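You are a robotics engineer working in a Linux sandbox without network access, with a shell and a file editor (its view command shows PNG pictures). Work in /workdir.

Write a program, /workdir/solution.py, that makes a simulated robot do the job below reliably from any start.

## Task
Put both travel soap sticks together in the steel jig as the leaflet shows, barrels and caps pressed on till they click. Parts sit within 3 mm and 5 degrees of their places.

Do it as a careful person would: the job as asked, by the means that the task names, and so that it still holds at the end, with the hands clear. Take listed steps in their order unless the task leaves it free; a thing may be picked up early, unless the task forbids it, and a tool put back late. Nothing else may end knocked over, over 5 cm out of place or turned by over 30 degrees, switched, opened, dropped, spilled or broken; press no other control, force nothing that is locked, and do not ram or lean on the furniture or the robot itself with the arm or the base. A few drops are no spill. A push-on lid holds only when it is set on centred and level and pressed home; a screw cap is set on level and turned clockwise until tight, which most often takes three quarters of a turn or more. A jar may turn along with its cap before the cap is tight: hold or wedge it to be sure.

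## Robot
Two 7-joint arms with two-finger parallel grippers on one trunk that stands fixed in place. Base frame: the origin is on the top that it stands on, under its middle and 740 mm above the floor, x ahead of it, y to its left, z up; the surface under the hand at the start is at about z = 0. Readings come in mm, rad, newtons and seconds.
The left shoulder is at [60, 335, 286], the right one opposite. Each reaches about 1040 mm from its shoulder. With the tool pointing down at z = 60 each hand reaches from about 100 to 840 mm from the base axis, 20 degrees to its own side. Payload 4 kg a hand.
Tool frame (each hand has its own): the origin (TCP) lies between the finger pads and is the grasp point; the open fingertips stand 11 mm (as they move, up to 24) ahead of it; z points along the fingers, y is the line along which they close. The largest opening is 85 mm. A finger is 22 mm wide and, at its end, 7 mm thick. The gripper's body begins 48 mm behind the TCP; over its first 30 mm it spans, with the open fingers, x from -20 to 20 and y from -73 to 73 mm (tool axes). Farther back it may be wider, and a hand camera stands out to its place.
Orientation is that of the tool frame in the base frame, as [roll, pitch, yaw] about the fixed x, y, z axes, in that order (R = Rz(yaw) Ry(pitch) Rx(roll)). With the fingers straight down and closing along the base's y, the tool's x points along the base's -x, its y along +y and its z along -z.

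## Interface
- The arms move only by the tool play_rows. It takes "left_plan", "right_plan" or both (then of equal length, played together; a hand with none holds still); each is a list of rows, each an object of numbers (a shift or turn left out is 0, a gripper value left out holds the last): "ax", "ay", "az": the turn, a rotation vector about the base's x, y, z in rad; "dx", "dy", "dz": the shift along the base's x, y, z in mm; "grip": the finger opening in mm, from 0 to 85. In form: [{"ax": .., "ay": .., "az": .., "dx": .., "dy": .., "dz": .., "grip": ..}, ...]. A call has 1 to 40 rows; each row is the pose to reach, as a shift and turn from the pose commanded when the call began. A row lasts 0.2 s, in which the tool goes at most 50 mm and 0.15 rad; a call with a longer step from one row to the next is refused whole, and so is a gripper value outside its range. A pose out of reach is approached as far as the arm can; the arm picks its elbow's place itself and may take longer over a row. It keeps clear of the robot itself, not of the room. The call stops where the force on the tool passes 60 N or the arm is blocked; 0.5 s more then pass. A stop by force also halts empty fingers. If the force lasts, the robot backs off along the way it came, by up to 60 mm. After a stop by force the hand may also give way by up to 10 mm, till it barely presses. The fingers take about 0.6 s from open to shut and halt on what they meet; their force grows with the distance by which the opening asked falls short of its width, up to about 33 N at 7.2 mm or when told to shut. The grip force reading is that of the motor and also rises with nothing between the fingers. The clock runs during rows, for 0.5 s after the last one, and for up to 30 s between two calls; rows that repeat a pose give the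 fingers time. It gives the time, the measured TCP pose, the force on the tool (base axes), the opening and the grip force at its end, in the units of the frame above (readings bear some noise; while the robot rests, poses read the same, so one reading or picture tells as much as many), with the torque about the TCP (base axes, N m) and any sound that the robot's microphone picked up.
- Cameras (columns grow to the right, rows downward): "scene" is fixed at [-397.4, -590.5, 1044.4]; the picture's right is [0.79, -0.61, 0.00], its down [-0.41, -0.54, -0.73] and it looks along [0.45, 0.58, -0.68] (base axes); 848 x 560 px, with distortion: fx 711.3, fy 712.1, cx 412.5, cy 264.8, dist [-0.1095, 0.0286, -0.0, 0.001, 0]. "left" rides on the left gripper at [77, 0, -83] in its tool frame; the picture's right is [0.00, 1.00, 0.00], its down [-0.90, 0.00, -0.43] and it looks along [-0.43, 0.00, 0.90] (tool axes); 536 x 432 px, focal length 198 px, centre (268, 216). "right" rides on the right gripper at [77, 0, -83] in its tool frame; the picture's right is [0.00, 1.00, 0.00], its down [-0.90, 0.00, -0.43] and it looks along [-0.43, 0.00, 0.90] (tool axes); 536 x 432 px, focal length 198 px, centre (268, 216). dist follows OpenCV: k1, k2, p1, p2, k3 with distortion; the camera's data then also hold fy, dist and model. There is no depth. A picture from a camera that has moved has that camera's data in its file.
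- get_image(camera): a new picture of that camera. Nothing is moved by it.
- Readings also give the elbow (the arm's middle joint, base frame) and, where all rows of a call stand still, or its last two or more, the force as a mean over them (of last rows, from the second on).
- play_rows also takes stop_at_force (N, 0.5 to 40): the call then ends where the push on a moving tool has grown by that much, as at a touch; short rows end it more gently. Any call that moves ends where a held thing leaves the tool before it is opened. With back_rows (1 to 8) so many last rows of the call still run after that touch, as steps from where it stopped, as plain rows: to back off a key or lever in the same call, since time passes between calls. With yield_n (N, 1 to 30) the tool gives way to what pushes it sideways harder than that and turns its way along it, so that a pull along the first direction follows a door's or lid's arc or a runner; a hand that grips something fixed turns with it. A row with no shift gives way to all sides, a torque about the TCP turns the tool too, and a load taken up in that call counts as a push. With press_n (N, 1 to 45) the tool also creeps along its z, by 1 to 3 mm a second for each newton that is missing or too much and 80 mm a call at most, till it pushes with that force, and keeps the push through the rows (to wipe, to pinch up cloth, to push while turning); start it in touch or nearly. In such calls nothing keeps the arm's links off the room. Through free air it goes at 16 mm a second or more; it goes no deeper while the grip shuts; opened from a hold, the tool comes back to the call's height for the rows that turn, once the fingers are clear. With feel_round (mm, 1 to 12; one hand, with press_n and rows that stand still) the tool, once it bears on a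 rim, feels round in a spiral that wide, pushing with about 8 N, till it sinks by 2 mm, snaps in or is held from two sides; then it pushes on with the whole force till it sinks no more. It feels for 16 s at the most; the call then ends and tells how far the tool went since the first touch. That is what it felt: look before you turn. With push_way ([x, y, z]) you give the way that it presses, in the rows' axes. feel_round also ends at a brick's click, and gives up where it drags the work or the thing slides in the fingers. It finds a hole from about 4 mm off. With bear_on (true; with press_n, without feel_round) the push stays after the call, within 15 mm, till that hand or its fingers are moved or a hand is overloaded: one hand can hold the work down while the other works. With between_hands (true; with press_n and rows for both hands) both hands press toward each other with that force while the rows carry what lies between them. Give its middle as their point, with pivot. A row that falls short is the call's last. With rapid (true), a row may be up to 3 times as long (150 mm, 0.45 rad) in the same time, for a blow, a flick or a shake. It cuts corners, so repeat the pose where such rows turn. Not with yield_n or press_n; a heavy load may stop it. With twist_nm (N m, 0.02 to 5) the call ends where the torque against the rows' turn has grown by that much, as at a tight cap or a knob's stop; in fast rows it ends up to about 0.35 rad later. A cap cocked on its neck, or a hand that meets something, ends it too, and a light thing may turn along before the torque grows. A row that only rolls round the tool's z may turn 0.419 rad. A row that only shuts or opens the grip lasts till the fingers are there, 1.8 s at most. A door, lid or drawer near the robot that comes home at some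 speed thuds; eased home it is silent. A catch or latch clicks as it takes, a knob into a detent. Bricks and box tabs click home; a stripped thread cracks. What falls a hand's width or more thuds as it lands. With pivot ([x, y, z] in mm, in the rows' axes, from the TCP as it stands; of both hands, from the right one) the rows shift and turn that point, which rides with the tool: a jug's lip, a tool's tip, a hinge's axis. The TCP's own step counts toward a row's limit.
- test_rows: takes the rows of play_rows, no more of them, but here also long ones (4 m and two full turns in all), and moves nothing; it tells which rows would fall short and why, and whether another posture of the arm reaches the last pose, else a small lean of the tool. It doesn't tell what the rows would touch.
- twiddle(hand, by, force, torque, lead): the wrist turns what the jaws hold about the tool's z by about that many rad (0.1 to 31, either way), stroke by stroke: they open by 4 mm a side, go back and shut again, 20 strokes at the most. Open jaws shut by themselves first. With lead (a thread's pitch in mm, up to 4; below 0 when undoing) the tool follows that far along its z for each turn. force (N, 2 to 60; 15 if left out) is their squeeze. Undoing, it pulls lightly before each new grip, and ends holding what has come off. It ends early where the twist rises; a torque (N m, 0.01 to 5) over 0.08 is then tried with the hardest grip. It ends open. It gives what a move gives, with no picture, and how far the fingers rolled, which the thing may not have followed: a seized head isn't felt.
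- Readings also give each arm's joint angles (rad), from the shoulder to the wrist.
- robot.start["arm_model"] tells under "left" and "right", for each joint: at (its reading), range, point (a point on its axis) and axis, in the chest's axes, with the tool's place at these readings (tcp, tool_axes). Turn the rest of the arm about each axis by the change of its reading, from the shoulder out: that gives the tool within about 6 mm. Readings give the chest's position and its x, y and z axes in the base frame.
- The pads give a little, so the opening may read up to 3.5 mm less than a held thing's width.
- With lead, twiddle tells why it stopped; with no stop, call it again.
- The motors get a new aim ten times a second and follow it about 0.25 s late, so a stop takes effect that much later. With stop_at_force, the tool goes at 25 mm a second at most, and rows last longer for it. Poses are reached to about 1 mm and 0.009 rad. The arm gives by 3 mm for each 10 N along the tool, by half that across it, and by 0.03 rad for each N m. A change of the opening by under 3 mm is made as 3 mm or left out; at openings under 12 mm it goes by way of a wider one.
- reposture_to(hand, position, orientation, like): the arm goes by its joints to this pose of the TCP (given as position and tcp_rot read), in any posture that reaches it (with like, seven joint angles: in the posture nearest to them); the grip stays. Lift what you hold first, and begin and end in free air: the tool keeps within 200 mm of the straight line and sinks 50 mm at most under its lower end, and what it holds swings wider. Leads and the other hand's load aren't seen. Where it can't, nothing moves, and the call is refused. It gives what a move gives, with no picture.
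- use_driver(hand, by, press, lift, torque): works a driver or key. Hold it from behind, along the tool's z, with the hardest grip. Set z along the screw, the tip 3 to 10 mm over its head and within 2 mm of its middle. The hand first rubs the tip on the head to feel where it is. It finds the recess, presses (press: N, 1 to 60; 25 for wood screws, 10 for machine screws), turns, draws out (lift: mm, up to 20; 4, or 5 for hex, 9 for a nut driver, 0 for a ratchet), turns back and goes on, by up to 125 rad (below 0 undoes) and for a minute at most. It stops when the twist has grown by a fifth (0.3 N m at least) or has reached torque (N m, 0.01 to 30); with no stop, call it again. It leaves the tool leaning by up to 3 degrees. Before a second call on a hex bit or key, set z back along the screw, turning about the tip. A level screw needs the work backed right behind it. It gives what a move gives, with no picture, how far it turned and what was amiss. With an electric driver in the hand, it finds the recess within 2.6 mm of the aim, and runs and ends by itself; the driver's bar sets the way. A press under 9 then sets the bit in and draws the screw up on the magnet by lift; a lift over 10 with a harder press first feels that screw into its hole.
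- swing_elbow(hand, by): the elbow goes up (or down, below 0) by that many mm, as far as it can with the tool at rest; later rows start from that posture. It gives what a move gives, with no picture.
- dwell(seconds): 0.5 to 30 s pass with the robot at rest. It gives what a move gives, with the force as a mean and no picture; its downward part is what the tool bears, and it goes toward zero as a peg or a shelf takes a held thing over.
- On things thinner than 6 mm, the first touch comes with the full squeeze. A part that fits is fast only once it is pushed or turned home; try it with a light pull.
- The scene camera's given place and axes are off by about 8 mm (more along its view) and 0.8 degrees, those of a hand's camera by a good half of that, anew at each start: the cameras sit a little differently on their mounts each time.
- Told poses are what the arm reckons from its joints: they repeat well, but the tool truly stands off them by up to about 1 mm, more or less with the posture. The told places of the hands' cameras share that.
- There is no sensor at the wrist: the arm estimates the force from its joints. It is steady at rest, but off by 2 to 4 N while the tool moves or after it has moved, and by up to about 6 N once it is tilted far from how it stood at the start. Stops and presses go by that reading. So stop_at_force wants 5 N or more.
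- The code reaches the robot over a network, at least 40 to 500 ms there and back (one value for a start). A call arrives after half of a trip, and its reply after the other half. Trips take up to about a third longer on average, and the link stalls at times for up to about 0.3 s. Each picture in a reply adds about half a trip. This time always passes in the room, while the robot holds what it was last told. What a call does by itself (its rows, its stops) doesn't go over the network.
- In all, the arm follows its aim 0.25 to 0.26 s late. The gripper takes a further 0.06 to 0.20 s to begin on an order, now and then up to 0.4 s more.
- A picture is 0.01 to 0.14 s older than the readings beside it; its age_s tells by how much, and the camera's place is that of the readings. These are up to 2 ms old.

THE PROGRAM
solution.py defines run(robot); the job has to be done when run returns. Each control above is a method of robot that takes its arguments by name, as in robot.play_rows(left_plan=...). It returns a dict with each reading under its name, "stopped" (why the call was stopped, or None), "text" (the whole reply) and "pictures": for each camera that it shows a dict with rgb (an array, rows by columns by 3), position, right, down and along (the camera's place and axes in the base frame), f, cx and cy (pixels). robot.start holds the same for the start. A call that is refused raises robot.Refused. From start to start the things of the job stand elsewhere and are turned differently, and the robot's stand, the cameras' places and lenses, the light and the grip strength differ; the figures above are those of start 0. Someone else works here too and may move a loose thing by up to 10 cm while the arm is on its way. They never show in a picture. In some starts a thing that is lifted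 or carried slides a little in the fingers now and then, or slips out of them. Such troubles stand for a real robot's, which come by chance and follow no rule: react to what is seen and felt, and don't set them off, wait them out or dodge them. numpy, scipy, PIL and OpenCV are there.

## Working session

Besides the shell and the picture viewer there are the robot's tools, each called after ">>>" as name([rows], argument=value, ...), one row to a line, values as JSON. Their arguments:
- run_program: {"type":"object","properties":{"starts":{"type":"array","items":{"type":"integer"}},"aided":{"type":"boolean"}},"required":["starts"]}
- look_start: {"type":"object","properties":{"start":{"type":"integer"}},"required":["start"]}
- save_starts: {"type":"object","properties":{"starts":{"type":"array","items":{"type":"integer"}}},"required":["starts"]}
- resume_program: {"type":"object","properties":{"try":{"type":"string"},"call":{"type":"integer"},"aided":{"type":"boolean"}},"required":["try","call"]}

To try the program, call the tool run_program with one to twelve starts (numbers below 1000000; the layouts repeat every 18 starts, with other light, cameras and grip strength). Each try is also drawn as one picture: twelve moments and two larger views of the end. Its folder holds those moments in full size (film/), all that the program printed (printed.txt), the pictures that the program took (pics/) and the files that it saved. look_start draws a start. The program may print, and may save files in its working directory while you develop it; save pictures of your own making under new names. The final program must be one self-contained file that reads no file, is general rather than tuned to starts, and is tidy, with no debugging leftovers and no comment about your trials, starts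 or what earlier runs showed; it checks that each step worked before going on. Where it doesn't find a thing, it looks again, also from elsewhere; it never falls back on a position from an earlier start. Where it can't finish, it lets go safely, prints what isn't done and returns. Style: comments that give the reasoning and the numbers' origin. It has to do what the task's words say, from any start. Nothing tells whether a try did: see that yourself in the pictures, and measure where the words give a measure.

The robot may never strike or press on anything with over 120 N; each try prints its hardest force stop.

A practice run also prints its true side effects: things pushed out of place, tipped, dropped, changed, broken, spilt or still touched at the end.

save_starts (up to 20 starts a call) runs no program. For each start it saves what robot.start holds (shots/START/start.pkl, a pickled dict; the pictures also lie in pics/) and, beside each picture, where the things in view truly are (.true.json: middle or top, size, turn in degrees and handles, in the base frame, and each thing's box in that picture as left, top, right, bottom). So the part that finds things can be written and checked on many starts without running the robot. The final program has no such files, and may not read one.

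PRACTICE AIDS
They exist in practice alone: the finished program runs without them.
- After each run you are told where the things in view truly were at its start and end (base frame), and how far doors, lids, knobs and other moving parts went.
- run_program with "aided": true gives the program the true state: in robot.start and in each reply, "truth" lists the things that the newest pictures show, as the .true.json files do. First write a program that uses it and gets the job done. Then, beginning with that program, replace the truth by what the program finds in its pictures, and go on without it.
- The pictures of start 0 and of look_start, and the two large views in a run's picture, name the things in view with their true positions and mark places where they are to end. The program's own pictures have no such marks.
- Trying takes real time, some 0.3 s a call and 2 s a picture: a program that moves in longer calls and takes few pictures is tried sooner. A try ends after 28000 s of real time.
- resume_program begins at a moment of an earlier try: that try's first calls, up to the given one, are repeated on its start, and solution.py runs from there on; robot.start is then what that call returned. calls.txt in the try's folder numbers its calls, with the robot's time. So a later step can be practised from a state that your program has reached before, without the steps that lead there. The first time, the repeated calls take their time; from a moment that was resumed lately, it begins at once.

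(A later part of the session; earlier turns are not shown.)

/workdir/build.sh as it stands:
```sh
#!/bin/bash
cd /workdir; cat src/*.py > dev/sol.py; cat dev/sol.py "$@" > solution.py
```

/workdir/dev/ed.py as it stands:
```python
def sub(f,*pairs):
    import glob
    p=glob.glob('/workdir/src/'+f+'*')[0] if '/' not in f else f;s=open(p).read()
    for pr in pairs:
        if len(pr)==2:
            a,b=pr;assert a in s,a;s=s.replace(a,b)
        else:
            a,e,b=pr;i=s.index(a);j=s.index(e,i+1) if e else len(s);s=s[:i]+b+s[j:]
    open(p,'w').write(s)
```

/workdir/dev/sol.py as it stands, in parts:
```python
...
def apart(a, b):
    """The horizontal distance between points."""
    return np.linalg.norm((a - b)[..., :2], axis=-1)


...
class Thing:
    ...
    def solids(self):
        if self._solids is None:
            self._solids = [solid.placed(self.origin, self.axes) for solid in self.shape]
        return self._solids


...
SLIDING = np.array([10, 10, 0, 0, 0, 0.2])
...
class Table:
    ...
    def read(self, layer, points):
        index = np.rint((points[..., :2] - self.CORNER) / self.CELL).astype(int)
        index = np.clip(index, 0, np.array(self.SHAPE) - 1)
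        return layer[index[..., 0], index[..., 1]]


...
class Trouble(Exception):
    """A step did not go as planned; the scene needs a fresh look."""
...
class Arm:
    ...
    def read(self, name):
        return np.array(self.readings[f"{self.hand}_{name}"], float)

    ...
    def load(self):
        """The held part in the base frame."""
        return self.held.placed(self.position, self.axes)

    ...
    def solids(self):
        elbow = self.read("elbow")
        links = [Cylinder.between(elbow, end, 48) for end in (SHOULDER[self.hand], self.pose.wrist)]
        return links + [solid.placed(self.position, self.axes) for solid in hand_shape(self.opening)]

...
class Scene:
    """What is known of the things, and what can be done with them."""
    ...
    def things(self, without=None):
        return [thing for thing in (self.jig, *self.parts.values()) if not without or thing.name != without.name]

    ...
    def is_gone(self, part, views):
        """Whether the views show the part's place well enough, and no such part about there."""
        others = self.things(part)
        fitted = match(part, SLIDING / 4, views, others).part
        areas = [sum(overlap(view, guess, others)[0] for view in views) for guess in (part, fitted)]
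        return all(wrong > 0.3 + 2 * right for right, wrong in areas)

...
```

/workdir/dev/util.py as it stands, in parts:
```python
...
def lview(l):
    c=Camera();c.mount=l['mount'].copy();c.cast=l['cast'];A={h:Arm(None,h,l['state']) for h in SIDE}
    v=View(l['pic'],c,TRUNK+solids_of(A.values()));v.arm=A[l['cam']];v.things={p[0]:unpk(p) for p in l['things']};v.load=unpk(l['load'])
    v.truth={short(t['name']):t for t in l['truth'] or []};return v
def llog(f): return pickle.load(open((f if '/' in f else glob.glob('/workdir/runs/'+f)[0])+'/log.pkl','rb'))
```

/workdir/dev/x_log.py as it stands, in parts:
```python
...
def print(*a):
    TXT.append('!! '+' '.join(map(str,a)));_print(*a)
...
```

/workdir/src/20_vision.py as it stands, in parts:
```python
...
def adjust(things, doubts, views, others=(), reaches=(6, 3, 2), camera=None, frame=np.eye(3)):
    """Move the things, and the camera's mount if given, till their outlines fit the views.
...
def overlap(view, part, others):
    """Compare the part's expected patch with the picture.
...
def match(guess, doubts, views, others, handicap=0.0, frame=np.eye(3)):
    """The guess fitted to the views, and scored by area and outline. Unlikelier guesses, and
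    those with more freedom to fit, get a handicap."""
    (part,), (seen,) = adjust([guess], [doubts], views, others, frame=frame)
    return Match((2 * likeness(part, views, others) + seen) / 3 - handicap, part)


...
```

View /workdir/v.png

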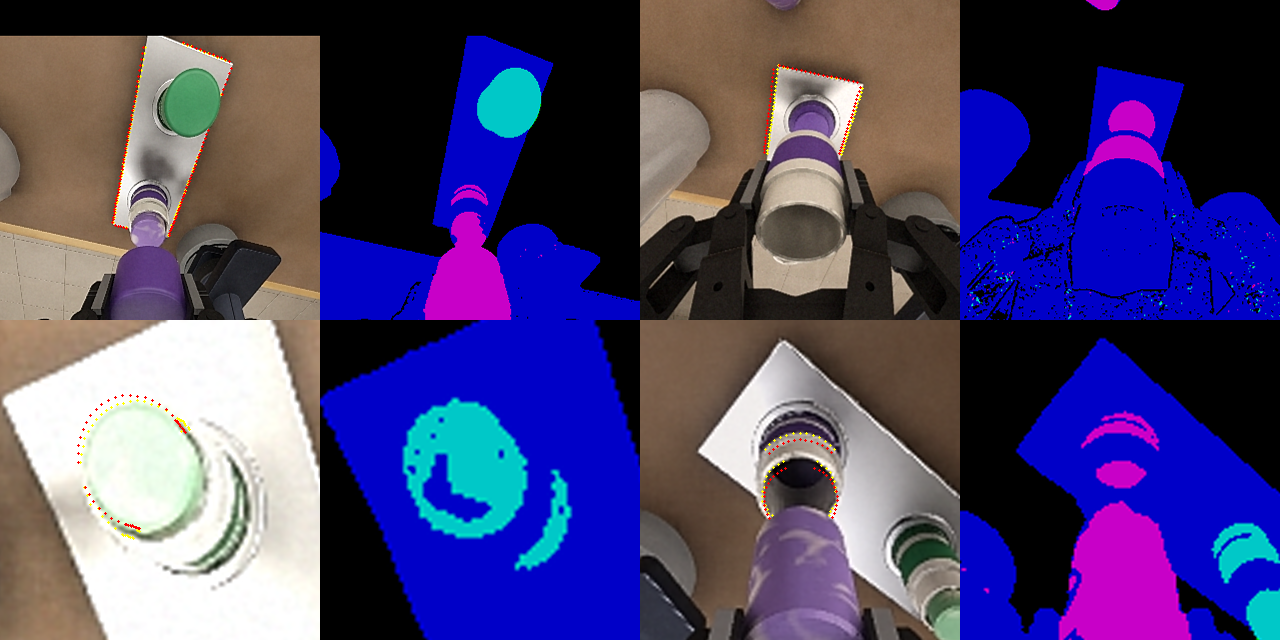

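```bash
cd /workdir && cat > /tmp/e.py <<'EOF'
import sys;sys.path.insert(0,'dev')
from ed import sub
sub('20',
('''where the model has it, to 0.6 px and 0.4 mm."""''','''where the model has it."""
    slack = 1.2 if thing.kind == "jig" else 0.4  # mm; the plate's chamfer shows or not with the light'''),
('0.6 + 0.4 * np.linalg','0.6 + slack * np.linalg'))
EOF
python3 /tmp/e.py; ./build.sh dev/x_log.py
cat > dev/replay.py <<'EOF'
from util import *
import re
for f in sys.argv[1:]:
    L=llog(f);J=[];M=[];G=[]
    for m in re.finditer(r'\[\d+/(\d+)\]  (measure|jig) (\w+(?: \w+)?) d',open(f+'/notes.txt').read()):
        v=lview(L[int(m[1])]);p=v.things[m[3]];o=[t for t in [*v.things.values(),v.load] if t and t is not p]
        if m[2]=='jig':
            J.append((adjust([p],[SLIDING],[v],o)[1][0],m[1]))
        else: M.append((match(p,SLIDING,[v],o).score,m[1]+m[3],overlap(v,p,o)[0].sum()))
        S=Scene([]);S.parts=dict(v.things);S.jig=S.parts.pop('jig');v.screens+=v.load.solids() if v.load else []
        G+=[m[1]+q.name for q in S.parts.values() if apart(q.middle,v.arm.position)<200 and S.is_gone(q,[v])]
    print(f[5:],'jig %.2f %s'%min(J),['%.2f %s %.2f'%x for x in sorted(M)[:2]],'least area %.2f %s %.2f'%min(M,key=lambda x:x[2]),G,flush=True)
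EOF
export OMP_NUM_THREADS=1 OPENBLAS_NUM_THREADS=1; time (python3 dev/replay.py runs/015* > /tmp/a.txt & python3 dev/replay.py runs/016*; wait; cat /tmp/a.txt)
```

```text
016_start13 jig 0.99 37 ['0.72 45green stick 0.74', '0.75 51purple stick 0.73'] least area 0.92 34purple barrel 0.57 []
016_start14 jig 0.84 13 ['0.10 65green barrel 0.00', '0.18 47green barrel 0.00'] least area 0.18 47green barrel 0.00 []
016_start15 jig 1.00 13 ['0.73 132green stick 0.72', '0.79 93green stick 0.86'] least area 0.93 28purple barrel 0.43 []
016_start17 jig 0.99 22 ['0.78 44purple stick 1.01', '0.80 45purple stick 1.01'] least area 0.95 36purple barrel 0.54 ['53purple barrel']
016_start18 jig 0.99 13 ['0.77 45purple stick 0.77', '0.86 23green barrel 0.72'] least area 0.86 23green barrel 0.72 []
016_start19 jig 0.93 31 ['0.71 57purple stick 0.77', '0.80 51green stick 0.73'] least area 0.89 42purple barrel 0.57 []
016_start20 jig 0.99 37 ['0.83 30purple barrel 0.68', '0.84 28purple barrel 0.64'] least area 0.94 39green stick 0.53 []
016_start7 jig 1.00 13 ['0.79 45purple stick 0.77', '0.84 18purple foot 1.03'] least area 0.88 22green barrel 0.66 []
015_start10 jig 0.96 48 ['0.85 15green foot 0.94', '0.86 53purple stick 1.01'] least area 0.91 39purple barrel 0.43 []
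015_start11 jig 1.00 13 ['0.82 45purple stick 0.76', '0.82 53purple cap 1.05'] least area 0.90 33purple barrel 0.58 []
015_start12 jig 1.00 13 ['0.78 45purple stick 0.79', '0.80 15green foot 0.94'] least area 0.94 28purple barrel 0.71 []
015_start5 jig 0.93 13 ['0.83 24green barrel 0.68', '0.84 39green stick 0.77'] least area 0.83 24green barrel 0.68 []
015_start6 jig 0.99 31 ['0.83 39green stick 0.75', '0.84 23green barrel 0.66'] least area 0.92 33purple barrel 0.65 []
015_start7 jig 1.00 13 ['0.83 18purple foot 1.04', '0.84 17purple foot 1.04'] least area 0.93 15green foot 0.92 []
015_start8 jig 0.99 49 ['0.78 39green stick 0.81', '0.84 45purple stick 0.78'] least area 0.89 33purple barrel 0.55 []
015_start9 jig 0.99 56 ['0.82 58purple stick 0.74', '0.82 39green stick 0.74'] least area 0.91 28purple barrel 0.52 []
real	0m42.824s
user	1m17.088s
sys	0m0.691s
```

```bash
cd /workdir && cat > /tmp/e.py <<'EOF'
import sys;sys.path.insert(0,'dev')
from ed import sub
sub('60',
('''        fitted = match(part, SLIDING / 4, views, others).part
''','''        (fitted,), (seen,) = adjust([part], [SLIDING / 4], views, others)
'''),('return all(wrong > 0.3','return seen < 0.4 and all(wrong > 0.3'))
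sub('70',('''        if seen < 0.5:
            raise Trouble("the jig is no''','''        if seen < 0.65:
            raise Trouble("the jig is no'''))
EOF
python3 /tmp/e.py; ./build.sh dev/x_log.py; python3 dev/replay.py runs/016_start17
```

```text
016_start17 jig 0.99 22 ['0.78 44purple stick 1.01', '0.80 45purple stick 1.01'] least area 0.95 36purple barrel 0.54 ['53purple barrel']
```

>>> run_program(starts=[21,22,23,31,32,33,38], aided=true)

```text
start 21: the program ran to its end; ended at 922 s after 460 calls; force stops 0; side effects: none; picture: runs/017_start21/film.png
truly, at the start (base frame, mm): steel jig middle [244.0, -38.0, 10.0], turned 29.0 degrees; purple case foot middle [40.0, 110.0, 12.0], turned -84.0 degrees; purple soap stick middle [74.0, 224.0, 35.0], turned 109.0 degrees; green case foot middle [255.0, -350.0, 12.0], turned 139.0 degrees; green soap stick middle [103.0, -113.0, 35.0], turned -90.0 degrees; purple case barrel middle [260.0, -178.0, 30.0], turned 79.0 degrees; purple case cap middle [53.0, -177.0, 20.0], turned 27.0 degrees; green case barrel middle [314.0, 263.0, 30.0], turned -6.0 degrees; green case cap middle [83.0, -14.0, 20.0], turned -165.0 degrees; soap stick leaflet middle [479.0, -104.0, 133.0], turned -92.0 degrees
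truly, at the end (base frame, mm): steel jig middle [244.0, -38.0, 10.0], turned 29.0 degrees; purple case foot middle [199.0, -64.0, 26.0], turned -84.0 degrees; green case foot middle [290.0, -12.0, 26.0], turned 138.0 degrees; purple case barrel middle [199.0, -64.0, 61.0], turned 80.0 degrees; purple case cap middle [199.0, -64.0, 93.0], turned 27.0 degrees; green case barrel middle [290.0, -13.0, 61.0], turned 120.0 degrees; green case cap middle [290.0, -13.0, 93.0], turned -165.0 degrees
Setback: the green foot is no longer where it was.
Setback: the green foot slipped out of the fingers.
Setback: the green barrel slipped out of the fingers.
Both soap sticks are put together; barrels and caps clicked home.

start 22: the program ran to its end; ended at 1103 s after 521 calls; force stops 0; side effects: none; picture: runs/017_start22/film.png
truly, at the start (base frame, mm): steel jig middle [198.0, -50.0, 10.0], turned -90.0 degrees; purple case foot middle [76.0, -117.0, 12.0], turned -100.0 degrees; purple soap stick middle [78.0, 162.0, 35.0], turned 63.0 degrees; green case foot middle [111.0, -19.0, 12.0], turned 123.0 degrees; green soap stick middle [323.0, -238.0, 35.0], turned -72.0 degrees; purple case barrel middle [122.0, -235.0, 30.0], turned 93.0 degrees; purple case cap middle [320.0, -31.0, 20.0], turned -178.0 degrees; green case barrel middle [71.0, 55.0, 30.0], turned -93.0 degrees; green case cap middle [233.0, 143.0, 20.0], turned 165.0 degrees; soap stick leaflet middle [489.0, -122.0, 133.0], turned -82.0 degrees
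truly, at the end (base frame, mm): steel jig middle [198.0, -50.0, 10.0], turned -90.0 degrees; purple case foot middle [198.0, 2.0, 26.0], turned -101.0 degrees; purple soap stick middle [198.0, 2.0, 72.0], turned 63.0 degrees; green case foot middle [198.0, -102.0, 26.0], turned 131.0 degrees; purple case barrel middle [198.0, 2.0, 61.0], turned 90.0 degrees; purple case cap middle [299.0, 41.0, 20.0], turned 178.0 degrees; green case barrel middle [198.0, -102.0, 61.0], turned -93.0 degrees; green case cap middle [198.0, -102.0, 93.0], turned 165.0 degrees
Setback: the purple cap is no longer where it was.
Setback: the green stick was not found.
Setback: the green stick was not found.
Setback: the green stick was not found.
Setback: the green stick was not found.
Setback: the green stick was not found.
Setback: the green stick was not found.
Not done: these parts are not fitted: green stick, purple cap.

start 23: the program ran to its end; ended at 557 s after 241 calls; force stops 0; side effects: none; picture: runs/017_start23/film.png
truly, at the start (base frame, mm): steel jig middle [102.0, 50.0, 10.0], turned 90.0 degrees; purple case foot middle [145.0, -149.0, 12.0], turned 173.0 degrees; purple soap stick middle [208.0, -315.0, 35.0], turned 125.0 degrees; green case foot middle [71.0, 210.0, 12.0], turned -129.0 degrees; green soap stick middle [19.0, 80.0, 35.0], turned 155.0 degrees; purple case barrel middle [232.0, -34.0, 30.0], turned -158.0 degrees; purple case cap middle [270.0, 171.0, 20.0], turned 16.0 degrees; green case barrel middle [252.0, -110.0, 30.0], turned 74.0 degrees; green case cap middle [219.0, -243.0, 20.0], turned -39.0 degrees
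truly, at the end (base frame, mm): steel jig middle [102.0, 50.0, 10.0], turned 90.0 degrees; purple case foot middle [102.0, -2.0, 26.0], turned -67.0 degrees; purple soap stick middle [102.0, -2.0, 72.0], turned -165.0 degrees; green case foot middle [102.0, 102.0, 26.0], turned -102.0 degrees; purple case barrel middle [102.0, -2.0, 61.0], turned -104.0 degrees; purple case cap middle [102.0, -2.0, 93.0], turned -44.0 degrees; green case barrel middle [102.0, 102.0, 61.0], turned 74.0 degrees; green case cap middle [102.0, 102.0, 93.0], turned -39.0 degrees
Both soap sticks are put together; barrels and caps clicked home.

start 31: the program ran to its end; ended at 450 s after 238 calls; force stops 0; side effects: none; picture: runs/017_start31/film.png
truly, at the start (base frame, mm): steel jig middle [198.0, 150.0, 10.0], turned -90.0 degrees; purple soap stick middle [183.0, 326.0, 35.0], turned -126.0 degrees; green case foot middle [90.0, 159.0, 12.0], turned 111.0 degrees; green soap stick middle [208.0, -13.0, 35.0], turned -87.0 degrees; purple case barrel middle [369.0, -103.0, 30.0], turned -155.0 degrees; purple case cap middle [71.0, -116.0, 20.0], turned -49.0 degrees; green case barrel middle [252.0, 381.0, 30.0], turned 140.0 degrees; green case cap middle [302.0, 234.0, 20.0], turned 176.0 degrees; soap stick leaflet middle [482.0, 202.0, 133.0], turned -97.0 degrees
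truly, at the end (base frame, mm): steel jig middle [198.0, 150.0, 10.0], turned -90.0 degrees; purple case foot middle [199.0, 202.0, 26.0], turned -27.0 degrees; green case foot middle [198.0, 99.0, 26.0], turned 112.0 degrees; purple case barrel middle [199.0, 202.0, 61.0], turned -153.0 degrees; purple case cap middle [199.0, 202.0, 93.0], turned -19.0 degrees; green case barrel middle [198.0, 99.0, 61.0], turned 126.0 degrees; green case cap middle [198.0, 99.0, 93.0], turned 176.0 degrees
Both soap sticks are put together; barrels and caps clicked home.

start 32: the program ran to its end; ended at 513 s after 240 calls; force stops 0; side effects: none; picture: runs/017_start32/film.png
truly, at the start (base frame, mm): steel jig middle [61.0, -180.0, 10.0], turned -178.0 degrees; purple case foot middle [357.0, -38.0, 12.0], turned -146.0 degrees; purple soap stick middle [6.0, 174.0, 35.0], turned -42.0 degrees; green case foot middle [208.0, -105.0, 12.0], turned -64.0 degrees; green soap stick middle [129.0, -260.0, 35.0], turned 159.0 degrees; purple case barrel middle [285.0, -195.0, 30.0], turned -174.0 degrees; purple case cap middle [300.0, -276.0, 20.0], turned 28.0 degrees; green case barrel middle [355.0, -150.0, 30.0], turned 114.0 degrees; green case cap middle [213.0, 252.0, 20.0], turned 129.0 degrees; soap stick leaflet middle [527.0, -81.0, 133.0], turned -92.0 degrees
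truly, at the end (base frame, mm): steel jig middle [61.0, -180.0, 10.0], turned -178.0 degrees; purple case foot middle [113.0, -179.0, 26.0], turned -146.0 degrees; green case foot middle [9.0, -182.0, 26.0], turned -109.0 degrees; purple case barrel middle [113.0, -179.0, 61.0], turned -158.0 degrees; purple case cap middle [113.0, -179.0, 93.0], turned 59.0 degrees; green case barrel middle [9.0, -182.0, 61.0], turned 86.0 degrees; green case cap middle [9.0, -182.0, 93.0], turned -167.0 degrees
Both soap sticks are put together; barrels and caps clicked home.

start 33: the program ran to its end; ended at 595 s after 286 calls; force stops 0; side effects: none; picture: runs/017_start33/film.png
truly, at the start (base frame, mm): steel jig middle [123.0, -71.0, 10.0], turned 96.0 degrees; purple case foot middle [226.0, 100.0, 12.0], turned 154.0 degrees; purple soap stick middle [194.0, 222.0, 35.0], turned 138.0 degrees; green case foot middle [60.0, -218.0, 12.0], turned -93.0 degrees; green soap stick middle [191.0, -213.0, 35.0], turned 138.0 degrees; purple case barrel middle [269.0, -331.0, 30.0], turned -148.0 degrees; purple case cap middle [273.0, -218.0, 20.0], turned -98.0 degrees; green case barrel middle [19.0, -109.0, 30.0], turned -123.0 degrees; green case cap middle [230.0, -21.0, 20.0], turned 95.0 degrees; soap stick leaflet middle [436.0, -113.0, 133.0], turned -89.0 degrees
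truly, at the end (base frame, mm): steel jig middle [123.0, -71.0, 10.0], turned 96.0 degrees; purple case foot middle [128.0, -123.0, 26.0], turned 154.0 degrees; green case foot middle [118.0, -20.0, 26.0], turned -125.0 degrees; purple case barrel middle [128.0, -123.0, 61.0], turned -148.0 degrees; purple case cap middle [128.0, -123.0, 93.0], turned -97.0 degrees; green case barrel middle [118.0, -20.0, 61.0], turned -48.0 degrees; green case cap middle [118.0, -20.0, 93.0], turned 111.0 degrees
Setback: the green foot is no longer where it was.
Both soap sticks are put together; barrels and caps clicked home.

start 38: the program ran to its end; ended at 1263 s after 562 calls; force stops 0; side effects: none; picture: runs/017_start38/film.png
truly, at the start (base frame, mm): steel jig middle [171.0, -33.0, 10.0], turned -70.0 degrees; purple case foot middle [163.0, 237.0, 12.0], turned 87.0 degrees; purple soap stick middle [292.0, -11.0, 35.0], turned -50.0 degrees; green case foot middle [90.0, 116.0, 12.0], turned 6.0 degrees; green soap stick middle [142.0, -309.0, 35.0], turned -7.0 degrees; purple case barrel middle [40.0, -95.0, 30.0], turned -11.0 degrees; purple case cap middle [170.0, -218.0, 20.0], turned 13.0 degrees; green case barrel middle [257.0, 193.0, 30.0], turned 58.0 degrees; green case cap middle [318.0, 268.0, 20.0], turned -123.0 degrees; soap stick leaflet middle [445.0, -36.0, 133.0], turned -94.0 degrees
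truly, at the end (base frame, mm): steel jig middle [171.0, -33.0, 10.0], turned -70.0 degrees; purple case foot middle [154.0, 16.0, 26.0], turned 85.0 degrees; green case foot middle [189.0, -81.0, 26.0], turned 8.0 degrees; purple case barrel middle [154.0, 16.0, 61.0], turned 31.0 degrees; purple case cap middle [154.0, 16.0, 93.0], turned 13.0 degrees; green case barrel middle [189.0, -81.0, 61.0], turned 59.0 degrees; green case cap middle [189.0, -81.0, 93.0], turned -136.0 degrees
Setback: the green cap slipped out of the fingers.
Setback: the green cap slipped out of the fingers.
Setback: the green cap is the other way round.
Setback: the green cap is the other way round.
Both soap sticks are put together; barrels and caps clicked home.
```

```bash
cd /workdir && ls && wc -l src/*.py && cat build.sh && cat src/70_job.py
```

```text
build.sh
dev
leaf.png
m0.png
m1.png
m2.png
pics
runs
shots
solution.py
src
start0
v.png
   13 src/00_head.py
  290 src/10_geometry.py
  294 src/20_vision.py
  198 src/30_search.py
  213 src/40_motion.py
  136 src/50_planning.py
  181 src/60_scene.py
  290 src/70_job.py
 1615 total
#!/bin/bash
cd /workdir; cat src/*.py > dev/sol.py; cat dev/sol.py "$@" > solution.py
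# ---------------------------------------------------------------------------
# The job
# ---------------------------------------------------------------------------

# Poses of the left hand (x, y, z, heading, tilt) from which its camera sees the table ahead,
# round the pole and on both sides of the arm's column.
STATIONS = [(270, 430, 280, 0.3, 0.35), (200, 140, 270, 0.0, 0.3), (220, 0, 200, -1.57, 0.3),
            (230, 110, 260, -3.1, 0.45), (290, 330, 280, -2.2, 0.45)]
FURTHER_STATIONS = [(400, 120, 380, -0.8, 0.2), (400, 420, 380, 0.6, 0.2), (120, 600, 380, 2.6, 0.3)]
# Doubts for a held part, along the heading, along the closing line and upward.
SINKING = np.array([0, 0.5, 5, 0, 0, 0])
SWIVELLING = np.array([3, 0.5, 5, 0, 0.1, 0])
MOST_SETBACKS = 6  # with any one part
MOST_SURVEYS = 25
CLICKING = ("barrel", "cap")
PECKS = [np.zeros(3)] + [radius * level(angle) for radius, first in ((1.3, 0), (2.5, 45), (3, 0))
                         for angle in np.radians(first + np.array([0, 180, 90, 270]))]


class Job:
    def __init__(self, robot):
        self.robot = robot
        readings = dict(robot.start)
        self.arms = [Arm(robot, hand, readings) for hand in SIDE]
        self.scene = Scene(self.arms)

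    def note(self, *args):
        pass

    # -- getting about

    def travel(self, arm, way):
        """Go from the open to the top of this way."""
        path = self.scene.route(arm, [], way, arm.opening, arm.held, MARGIN - LEEWAY)
        if not path:
            raise Trouble(f"the {arm.hand} hand finds no clear path")
        arm.follow(path)

    def way(self, arm, held, part, heading):
        """The way to the pose in which the hand holds the part at rest, from there outward."""
        pose = holding_pose(arm.hand, held, part, heading)
        way = self.scene.way(arm, pose, part, arm.held, MARGIN - LEEWAY)
        if not way:
            raise Trouble(f"there is no room for the hand at the {part.name}")
        return way

    def withdraw(self, arm, part):
        """Rise into the open from where the part is: with it if it is held."""
        way = self.scene.way(arm, arm.pose, part, arm.held, 0)
        arm.follow(way[1:] if way else [arm.pose.raised(HIGH)])

    def retire(self, arm):
        try:
            self.travel(arm, [arm.rest])
        except Trouble:
            arm.go(subdivided([arm.pose, arm.pose.raised(300)], 20, 0.1))
        arm.reset_posture()

    def get_ready(self):
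        """Take both hands up, back from the leaflet, and out to their sides."""
        for arm in self.arms:
            high = arm.pose.raised(arm.rest.position[2])
            arm.go(subdivided([arm.pose, high, high.shifted((330 - high.position[0], 0, 0))], 25, 0.1))
        for arm in sorted(self.arms, key=lambda arm: -abs(arm.position[1])):
            arm.reset_posture()

    # -- looking

    def look(self, arm):
        picture = self.robot.get_image(camera=arm.hand)["pictures"][arm.hand]
        return View(picture, arm.camera, TRUNK + solids_of(self.arms))

    def survey(self, stations):
        views = []
        for arm in self.arms:
            arm.grip(85)
            for station in stations:
                pose = mirrored(arm.hand, *station)
                if arm.can_follow([pose]):
                    with suppress(Trouble):
                        arm.follow([pose])
                        views.append(self.look(arm))
            with suppress(Trouble):
                arm.follow([arm.rest])
            arm.reset_posture()
        self.scene.take_stock(views)

    def inspect(self, arm, goal):
        """A close view, in which no loose part near the hand, nor any under the goal, may be missing."""
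        scene, view = self.scene, self.look(arm)
        past_load = copy(view)
        past_load.screens = view.screens + (arm.load.solids() if arm.held else [])
        for part in scene.things()[1:]:
            near = 12 if part.name in scene.home else 200
            if apart(part.middle, goal.middle) < near and scene.is_gone(part, [past_load]):
                raise Trouble(f"the {part.name} is no longer where it was")
        return view

    def measure(self, arm, part, either_way=False):
        """The exact place of a part that should be at rest by the hand."""
        views, others = [self.inspect(arm, part)], self.scene.things(part)
        if overlap(views[0], part, others)[0].sum() < 0.2:  # end on, a barrel shows no colour
            return part
        guesses = [(part, 0.0)] + [(part.flipped(), 0.05)] * either_way
        score, found = ranked(match(guess, SLIDING, views, others, handicap) for guess, handicap in guesses)[0]
        self.note("measure", found, part, score)
        if score < 0.55:
            raise Trouble(f"the {part.name} is not where it should be")
        found = self.scene.parts[part.name] = right_way_round(found, views, others)
        if found.axis @ part.axis < 0:
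            raise Trouble(f"the {part.name} is the other way round")
        return found

    def reckon_load(self, arm, view, goal):
        """Allow for how the held part has slid in the fingers.

        One view tells distance badly. So a slide is taken to be straight down or up, as weight
        and pushing make it, unless the part then fits the picture far worse."""
        load, frame = arm.load, turn(arm.pose.heading * UP)
        guesses = [(load.nudged(rise * UP), SINKING, 0.003 * abs(rise)) for rise in (0, 7, -7, -14, -21)
                   if rise >= 0 or load.middle[2] + rise > goal.middle[2] - 4]
        guesses += [(load.nudged(0, angle * frame[:, 1]), SWIVELLING, 0.12) for angle in (0, -0.3, 0.3)]
        score, found = ranked(match(guess, doubts, [view], self.scene.things(), handicap, frame)
                              for guess, doubts, handicap in guesses)[0]
        self.note("held", found, load, score)
        slide = found.origin - load.origin
        # Under 2 mm may be the picture's own error, except across it, where it is exact.
        arm.hold(found if np.linalg.norm(slide) > 2 else load.nudged(slide @ frame[:, 1] * frame[:, 1]))

    def aim(self, arm, goal):
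        """Look at the held part and at where it is to go; returns the corrected goal."""
        scene, view = self.scene, self.inspect(arm, goal)
        self.reckon_load(arm, view, goal)
        load = arm.load
        if not scene.jig.covers(goal.origin):
            pixels = view.project(goal.middle * (1, 1, 0) + np.vstack([r * SPOKES for r in (10, 25, 40)]))
            unexplained = view.cast(pixels, solids_of(scene.things() + [load]) + view.screens)[0] < 0
            if np.mean(unexplained & (sample(view.maps["grey"], pixels) > 0)) > 0.1:
                raise Trouble(f"something stands where the {goal.name} was to be set down")
            return goal
        (jig,), (seen,) = adjust([scene.jig], [SLIDING], [view], scene.things()[1:] + [load])
        self.note("jig", jig, scene.jig, seen)
        if seen < 0.65:
            raise Trouble("the jig is no longer where it was")
        scene.shift_jig(jig)
        for part in scene.beneath(goal)[:-1]:
            (found,), (seen,) = adjust([part], [SLIDING / 5], [view], scene.things(part) + [load], (3, 2))
            self.note("base", found, part, seen)
            scene.parts[part.name] = found
        return scene.seat(goal)

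    # -- handling

    def pick(self, arm, part, held, heading):
        arm.grip(open_for(part))
        self.travel(arm, self.way(arm, held, part, heading))
        part = self.measure(arm, part)
        arm.creep(self.way(arm, held, part, heading)[::-1])
        # The first look is from as far as the goal will be seen, so the camera's errors cancel.
        close = self.measure(arm, part, either_way=True)
        arm.take(close if apart(close.middle, part.middle) > 3 else part)
        self.note("width", arm.opening)
        del self.scene.parts[part.name]

    def bring(self, arm, goal, heading):
        """Carry the held part to just above the goal; returns the goal as seen from close by."""
        self.travel(arm, self.way(arm, arm.held, goal, heading))
        goal = self.aim(arm, goal)
        try:
            arm.creep(self.way(arm, arm.held, goal, heading)[:0:-1])
        except Trouble:
            # A part that has sunk in the fingers since the look merely arrives early.
            if not arm.held or apart(arm.load.middle, goal.middle) > 3:
                raise
        return goal

    def push_home(self, arm, seat, heading):
        """Lower the held part onto its seat; tells if it went home."""
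        home, clicks = holding_pose(arm.hand, arm.held, seat, heading), seat.kind in CLICKING
        if not arm.clicked:
            arm.go([home.raised(arm.position[2])] * 3, stop_at_force=10)
            self.note("aligned", arm.position - home.position)
            arm.feel(home.shifted((-8 if clicks else -3) * UP), 12)  # enough to slide it down a chamfer
        if not arm.clicked:
            self.reckon_load(arm, self.look(arm), seat)
        self.note("felt", arm.clicked, arm.load.origin[2] - seat.origin[2], arm.position - home.position)
        # Beads are met about 3 mm above the seat and want up to 24 N; the rings are 6 mm deep.
        for force in (28, 38) if clicks else (18,):
            proud = arm.load.origin[2] - seat.origin[2]
            if proud < 9 and not arm.clicked if clicks else 2 < proud < 6:
                arm.feel(arm.pose.shifted(arm.give(force) - max(proud, 3) * UP), force + 2)
                self.note("pressed", arm.clicked, arm.read("contact_force"), arm.position - home.position)
        return arm.clicked if clicks else arm.load.origin[2] - seat.origin[2] < 2.8

    def release(self, arm, part):
        self.scene.parts[part.name], arm.held = part, None
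        arm.grip(open_for(part))
        self.withdraw(arm, part)
        self.measure(arm, part)

    def fit(self, arm, seat, heading):
        """Put the held part in its place; where it catches on a rim, try again a little aside."""
        for peck in PECKS:
            if self.push_home(arm, seat.nudged(peck), heading):
                self.scene.home.add(seat.name)
                return self.release(arm, seat)
            arm.arrive([arm.pose.shifted(4 * UP)])  # too little to draw a foot that clings out of its ring
        raise Trouble(f"the {seat.name} does not go home")

    def set_down(self, arm, stop, heading):
        arm.feel(holding_pose(arm.hand, arm.held, stop, heading).shifted(-5 * UP), 6)
        self.release(arm, stop)

    def make(self, move):
        self.note("move", move)
        arm, goal = move.arm, move.goal
        deliver = self.fit if self.scene.jig.covers(goal.origin) else self.set_down
        self.pick(arm, self.scene.parts[goal.name], move.held, move.pick)
        if np.linalg.norm(arm.load.origin - goal.origin) < 6 and arm.load.axis @ goal.axis > np.cos(0.1):
            deliver(arm, goal, move.pick)  # it has dropped into its place, and may cling to what is below
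        else:
            self.withdraw(arm, arm.load)
            deliver(arm, self.bring(arm, goal, move.place), move.place)
        self.retire(arm)

    def advance(self, part):
        """Take the part one move nearer to its place."""
        if part.name not in self.scene.parts:
            raise Trouble(f"the {part.name} was not found")
        for arm in self.arms:
            arm.grip(open_for(part))  # reach is tested with the present opening
        move = self.scene.plan(self.scene.parts[part.name])
        if not move:
            raise Trouble(f"no hand can get at the {part.name}")
        try:
            self.make(move)
        except Trouble:
            self.free_hand(move.arm, move.goal)
            raise

    # -- setbacks

    def unload(self, arm):
        """Set what is held down on a free spot; failing that, let go of it where it touches."""
        scene = self.scene
        stops = scene.stopovers(arm.held, [axis for axes in ATTITUDES[::-1] for axis in axes])
        while arm.held and (stop := next(stops, None)):
            with suppress(Trouble):
                if arm.load.middle[2] < OVERHEAD or scene.jig.covers(arm.load.middle):
                    arm.follow([arm.pose.raised(180)])
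                heading = scene.delivery(arm, [], arm.held, stop)
                if heading is not None:
                    self.set_down(arm, self.bring(arm, stop, heading), heading)
        if arm.held:
            arm.held = None
            arm.feel(arm.pose.shifted(-arm.position[2] * UP), 6)

    def free_hand(self, arm, part):
        if arm.held:
            self.unload(arm)
        arm.grip(open_for(part))
        with suppress(Trouble):
            self.withdraw(arm, self.scene.parts.get(part.name, part))
        self.retire(arm)

    def to_do(self):
        return [part for part in PARTS if part.name not in self.scene.home]

    def work(self):
        self.get_ready()
        for _ in range(MOST_SURVEYS):
            try:
                self.survey(STATIONS + FURTHER_STATIONS * (self.scene.setbacks > 1))
                for part in self.to_do():
                    while part.name not in self.scene.home:
                        self.advance(part)
                    self.scene.setbacks = 0
            except Trouble as trouble:
                print(f"Setback: {trouble}.")
                self.scene.setbacks += 1
            if not self.to_do() or self.scene.setbacks > MOST_SETBACKS:
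                break


def run(robot):
    job = Job(robot)
    job.work()
    left_over = ", ".join(part.name for part in job.to_do())
    print(f"Not done: these parts are not fitted: {left_over}." if left_over
          else "Both soap sticks are put together; barrels and caps clicked home.")
```

```bash
cd /workdir && cat src/60_scene.py
```

```text
PARTS = [Part(colour, kind) for kind in KINDS for colour in COLOURS]  # in the leaflet's order
Move = namedtuple("Move", "arm held pick goal place")  # pick and place are headings


class Scene:
    """What is known of the things, and what can be done with them."""

    def __init__(self, arms):
        self.arms = arms
        self.table = self.jig = None
        self.parts = {}  # by name, those whose resting place is known
        self.home = set()  # names of the parts that were felt and seen to go home
        self.chance = np.random.default_rng(0)
        self.setbacks = 0  # with the present part; each makes the next choice of grip more varied

    def things(self, without=None):
        return [thing for thing in (self.jig, *self.parts.values()) if not without or thing.name != without.name]

    def beneath(self, part):
        """The jig and the parts on which this one rests."""
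        stack = [other for other in self.things(part)[1:] if apart(other.middle, part.middle) < 12]
        return stack + [self.jig] * bool(self.jig.covers(part.middle))

    def seat(self, part):
        """Where the part belongs: on its foot's axis, which has 0.75 mm of play in the ring."""
        seat = self.jig.seat(part)
        base = self.parts.get(f"{part.colour} {'foot' if part.kind == 'barrel' else 'barrel'}")
        if part.kind != "foot" and base and apart(base.origin, seat.origin) < 3:
            seat = seat.at([*base.origin[:2], seat.origin[2]])
        return seat

    def shift_jig(self, jig):
        """Take over a new place of the jig, along with what is on it."""
        for name, part in self.parts.items():
            if self.jig.covers(part.middle):
                self.parts[name] = part.within(self.jig.origin, self.jig.axes).placed(jig.origin, jig.axes)
        self.jig = jig

    def is_gone(self, part, views):
        """Whether the views show the part's place well enough, and no such part about there."""
        others = self.things(part)
        (fitted,), (seen,) = adjust([part], [SLIDING / 4], views, others)
        areas = [sum(overlap(view, guess, others)[0] for view in views) for guess in (part, fitted)]
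        return seen < 0.4 and all(wrong > 0.3 + 2 * right for right, wrong in areas)

    def take_stock(self, views):
        """Find the jig and the parts in the views of a tour, and calibrate the cameras on them."""
        first = self.table is None
        by_camera = {arm.camera: [view for view in views if view.camera is arm.camera] for arm in self.arms}
        jig = guess_jig(views)
        for camera, own in by_camera.items():
            (jig,), (seen,) = adjust([jig], [SLIDING], own, (), (12, 8, 4, 2), camera if first else None)
        if seen < 0.5:
            raise Trouble("the jig was not found")
        if (ring_evidence(jig, views) if first else jig.axes[:, 0] @ self.jig.axes[:, 0]) < 0:
            jig = jig.nudged(0, np.pi * UP)
        self.shift_jig(jig)
        self.table = self.table or Table(views)

        self.home = {name for name in self.home if not self.is_gone(self.parts[name], views)}
        found = [part for part in self.parts.values() if part.name in self.home]
        loose = [part for part in self.parts.values() if part.name not in self.home]
        matches = [match(part, SLIDING, views, self.things(part)) for part in loose]
        found += [part for part in best_matches(matches, found)
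                  if apart(part.middle, self.parts[part.name].middle) < 4]
        for tumbled in (False, True) if first else (True,):
            missing = [part for part in PARTS if all(part.name != other.name for other in found)]
            found += search(missing, tumbled, views, self.table, jig, found)
        for camera, own in by_camera.items():
            (jig, *found), _ = adjust([jig, *found], [SLIDING] * (1 + len(found)), own, (), (3, 2), camera)
        self.jig, self.parts = jig, {part.name: part for part in found}
        self.parts = {part.name: right_way_round(part, views, self.things(part)) for part in found}
        self.table.chart(found)

    def space(self, arm, opening, held, close=()):
        names = [thing.name for thing in (*close, held) if thing]
        solids = TRUNK + solids_of(thing for thing in self.things() if thing.name not in names)
        solids += solids_of(other for other in self.arms if other is not arm)
        return Space(arm.hand, opening, held, self.table, solids, solids_of(close))

    def way(self, arm, pose, part, held, margin=MARGIN):
        """The way out from where the part rests: with it in the fingers, or leaving it there."""
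        close = self.beneath(part)
        top = max([solid.corners()[:, 2].max() for solid in solids_of(close)], default=0)
        lift = max(top - part.origin[2], 0) + 6
        if held:
            return self.space(arm, 2 * part.radius, held, close).way_out(pose, lift, margin)
        return self.space(arm, open_for(part), None, close + [part]).way_out(pose, lift, margin)

    def route(self, arm, lead, way, opening, held, margin=MARGIN):
        """A path that the arm can follow from the end of `lead` to the top of a way, and on down it."""
        crossings = self.space(arm, opening, held).crossings((lead or [arm.pose])[-1], way[-1], margin)
        return next((path for path in islice(crossings, 3) if arm.can_follow(lead + path + way[-2::-1])), None)

    def stances(self, arm, held, part):
        """The poses in which the arm has room to hold the part where it rests, each with a cost."""
        space, options = None, []
        for heading in headings_for(part):
            pose = holding_pose(arm.hand, held, part, heading)
            space = space or self.space(arm, open_for(part), None, self.beneath(part) + [part])
            if space.in_reach(pose) and (gaps := space.gaps(pose)).min() >= MARGIN:
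                cramped = 1 - gaps[space.credit == 0].min() / ROOMY
                wound = (pose.heading - arm_bearing(arm.hand, pose)) / 2.8
                stretched = (np.linalg.norm(pose.wrist - SHOULDER[arm.hand]) - 460) / 230
                whim = 0.5 * self.setbacks * self.chance.random()
                options.append((3 * cramped + wound ** 4 + stretched ** 4 + whim, pose))
        return options

    def passable(self, arm, held, part, options):
        """The best few of the stances that can be entered and left, as (empty, loaded) ways."""
        for _, pose in sorted(options, key=lambda option: option[0])[:8]:
            loaded = self.way(arm, pose, part, held)
            empty = loaded and self.way(arm, pose, part, None)
            if empty:
                yield empty, loaded

    def delivery(self, arm, lead, held, goal, options=None):
        """The heading with which the arm can set what it holds down at the goal, or None."""
        heading = (lead or [arm.pose])[-1].heading
        options = [(cost + 0.2 * abs(pose.heading - heading), pose)
                   for cost, pose in options or self.stances(arm, held, goal)]
        for _, way in self.passable(arm, held, goal, options):
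            if self.route(arm, lead, way, 2 * held.radius, held):
                return way[0].heading
        return None

    def move(self, part, goal):
        """A way for one hand to take the part and set it down at the goal, or None."""
        candidates = []
        for held, arm in product(grips(part, self.jig.covers(goal.origin)), self.arms):
            picks = self.stances(arm, held, part)
            places = picks and self.stances(arm, held, goal)
            if places:
                cost = sum(min(cost + 2 * abs(pose.tilt) + 2 * pose.tilt ** 2 for cost, pose in options)
                           for options in (picks, places))
                candidates.append((cost, arm, held, picks, places))
        for _, arm, held, picks, places in sorted(candidates, key=lambda candidate: candidate[0]):
            for empty, loaded in self.passable(arm, held, part, picks):
                path = self.route(arm, [], empty, open_for(part), None)
                if path:
                    place = self.delivery(arm, path + empty[-2::-1] + loaded[1:], held, goal, places)
                    if place is not None:
                        return Move(arm, held, empty[0].heading, goal, place)
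                    break
        return None

    def stopovers(self, part, axes):
        """The part at rest, with each of these axes, on the emptiest spots that both arms reach."""
        spots = np.array(list(product(range(130, 331, 10), range(-250, 251, 10), [0.0])))
        room = np.min([solid.distance(spots + 10 * UP) for solid in TRUNK + solids_of(self.things(part))]
                      + [self.table.read(self.table.inland, spots) - 40], axis=0)
        for _ in range(4):
            spot = spots[room.argmax()]
            if room.max() < part.radius + MARGIN:
                return
            room[apart(spots, spot) < 80] = 0
            yield from (resting(part, spot, axis) for axis in axes)

    def moves(self, part, goals):
        return filter(None, (self.move(part, goal) for goal in goals))

    def onward(self, part):
        """Upside down, a part is laid on its side; from its side it is stood up; standing, it is fitted."""
        stage = part.stage
        goals = [self.seat(part)] if stage == 2 else self.stopovers(part, ATTITUDES[stage + 1])
        return next(self.moves(part, goals), None)

    def plan(self, part):
        """The next move for the part. If it is too awkwardly placed to go onward, it is first
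        carried to a spot where it is not; failing that, its loose neighbours make room."""
        def shifts(thing):
            return self.moves(thing, self.stopovers(thing, ATTITUDES[thing.stage]))

        loose = [other for other in self.things(part)[1:] if other.name not in self.home]
        loose.sort(key=lambda other: apart(other.middle, part.middle))
        return (self.onward(part)
                or next((move for move in shifts(part) if self.onward(move.goal)), None)
                or next((move for other in loose if apart(other.middle, part.middle) < 100
                         for move in shifts(other) if apart(move.goal.middle, part.middle) > 100), None))
```

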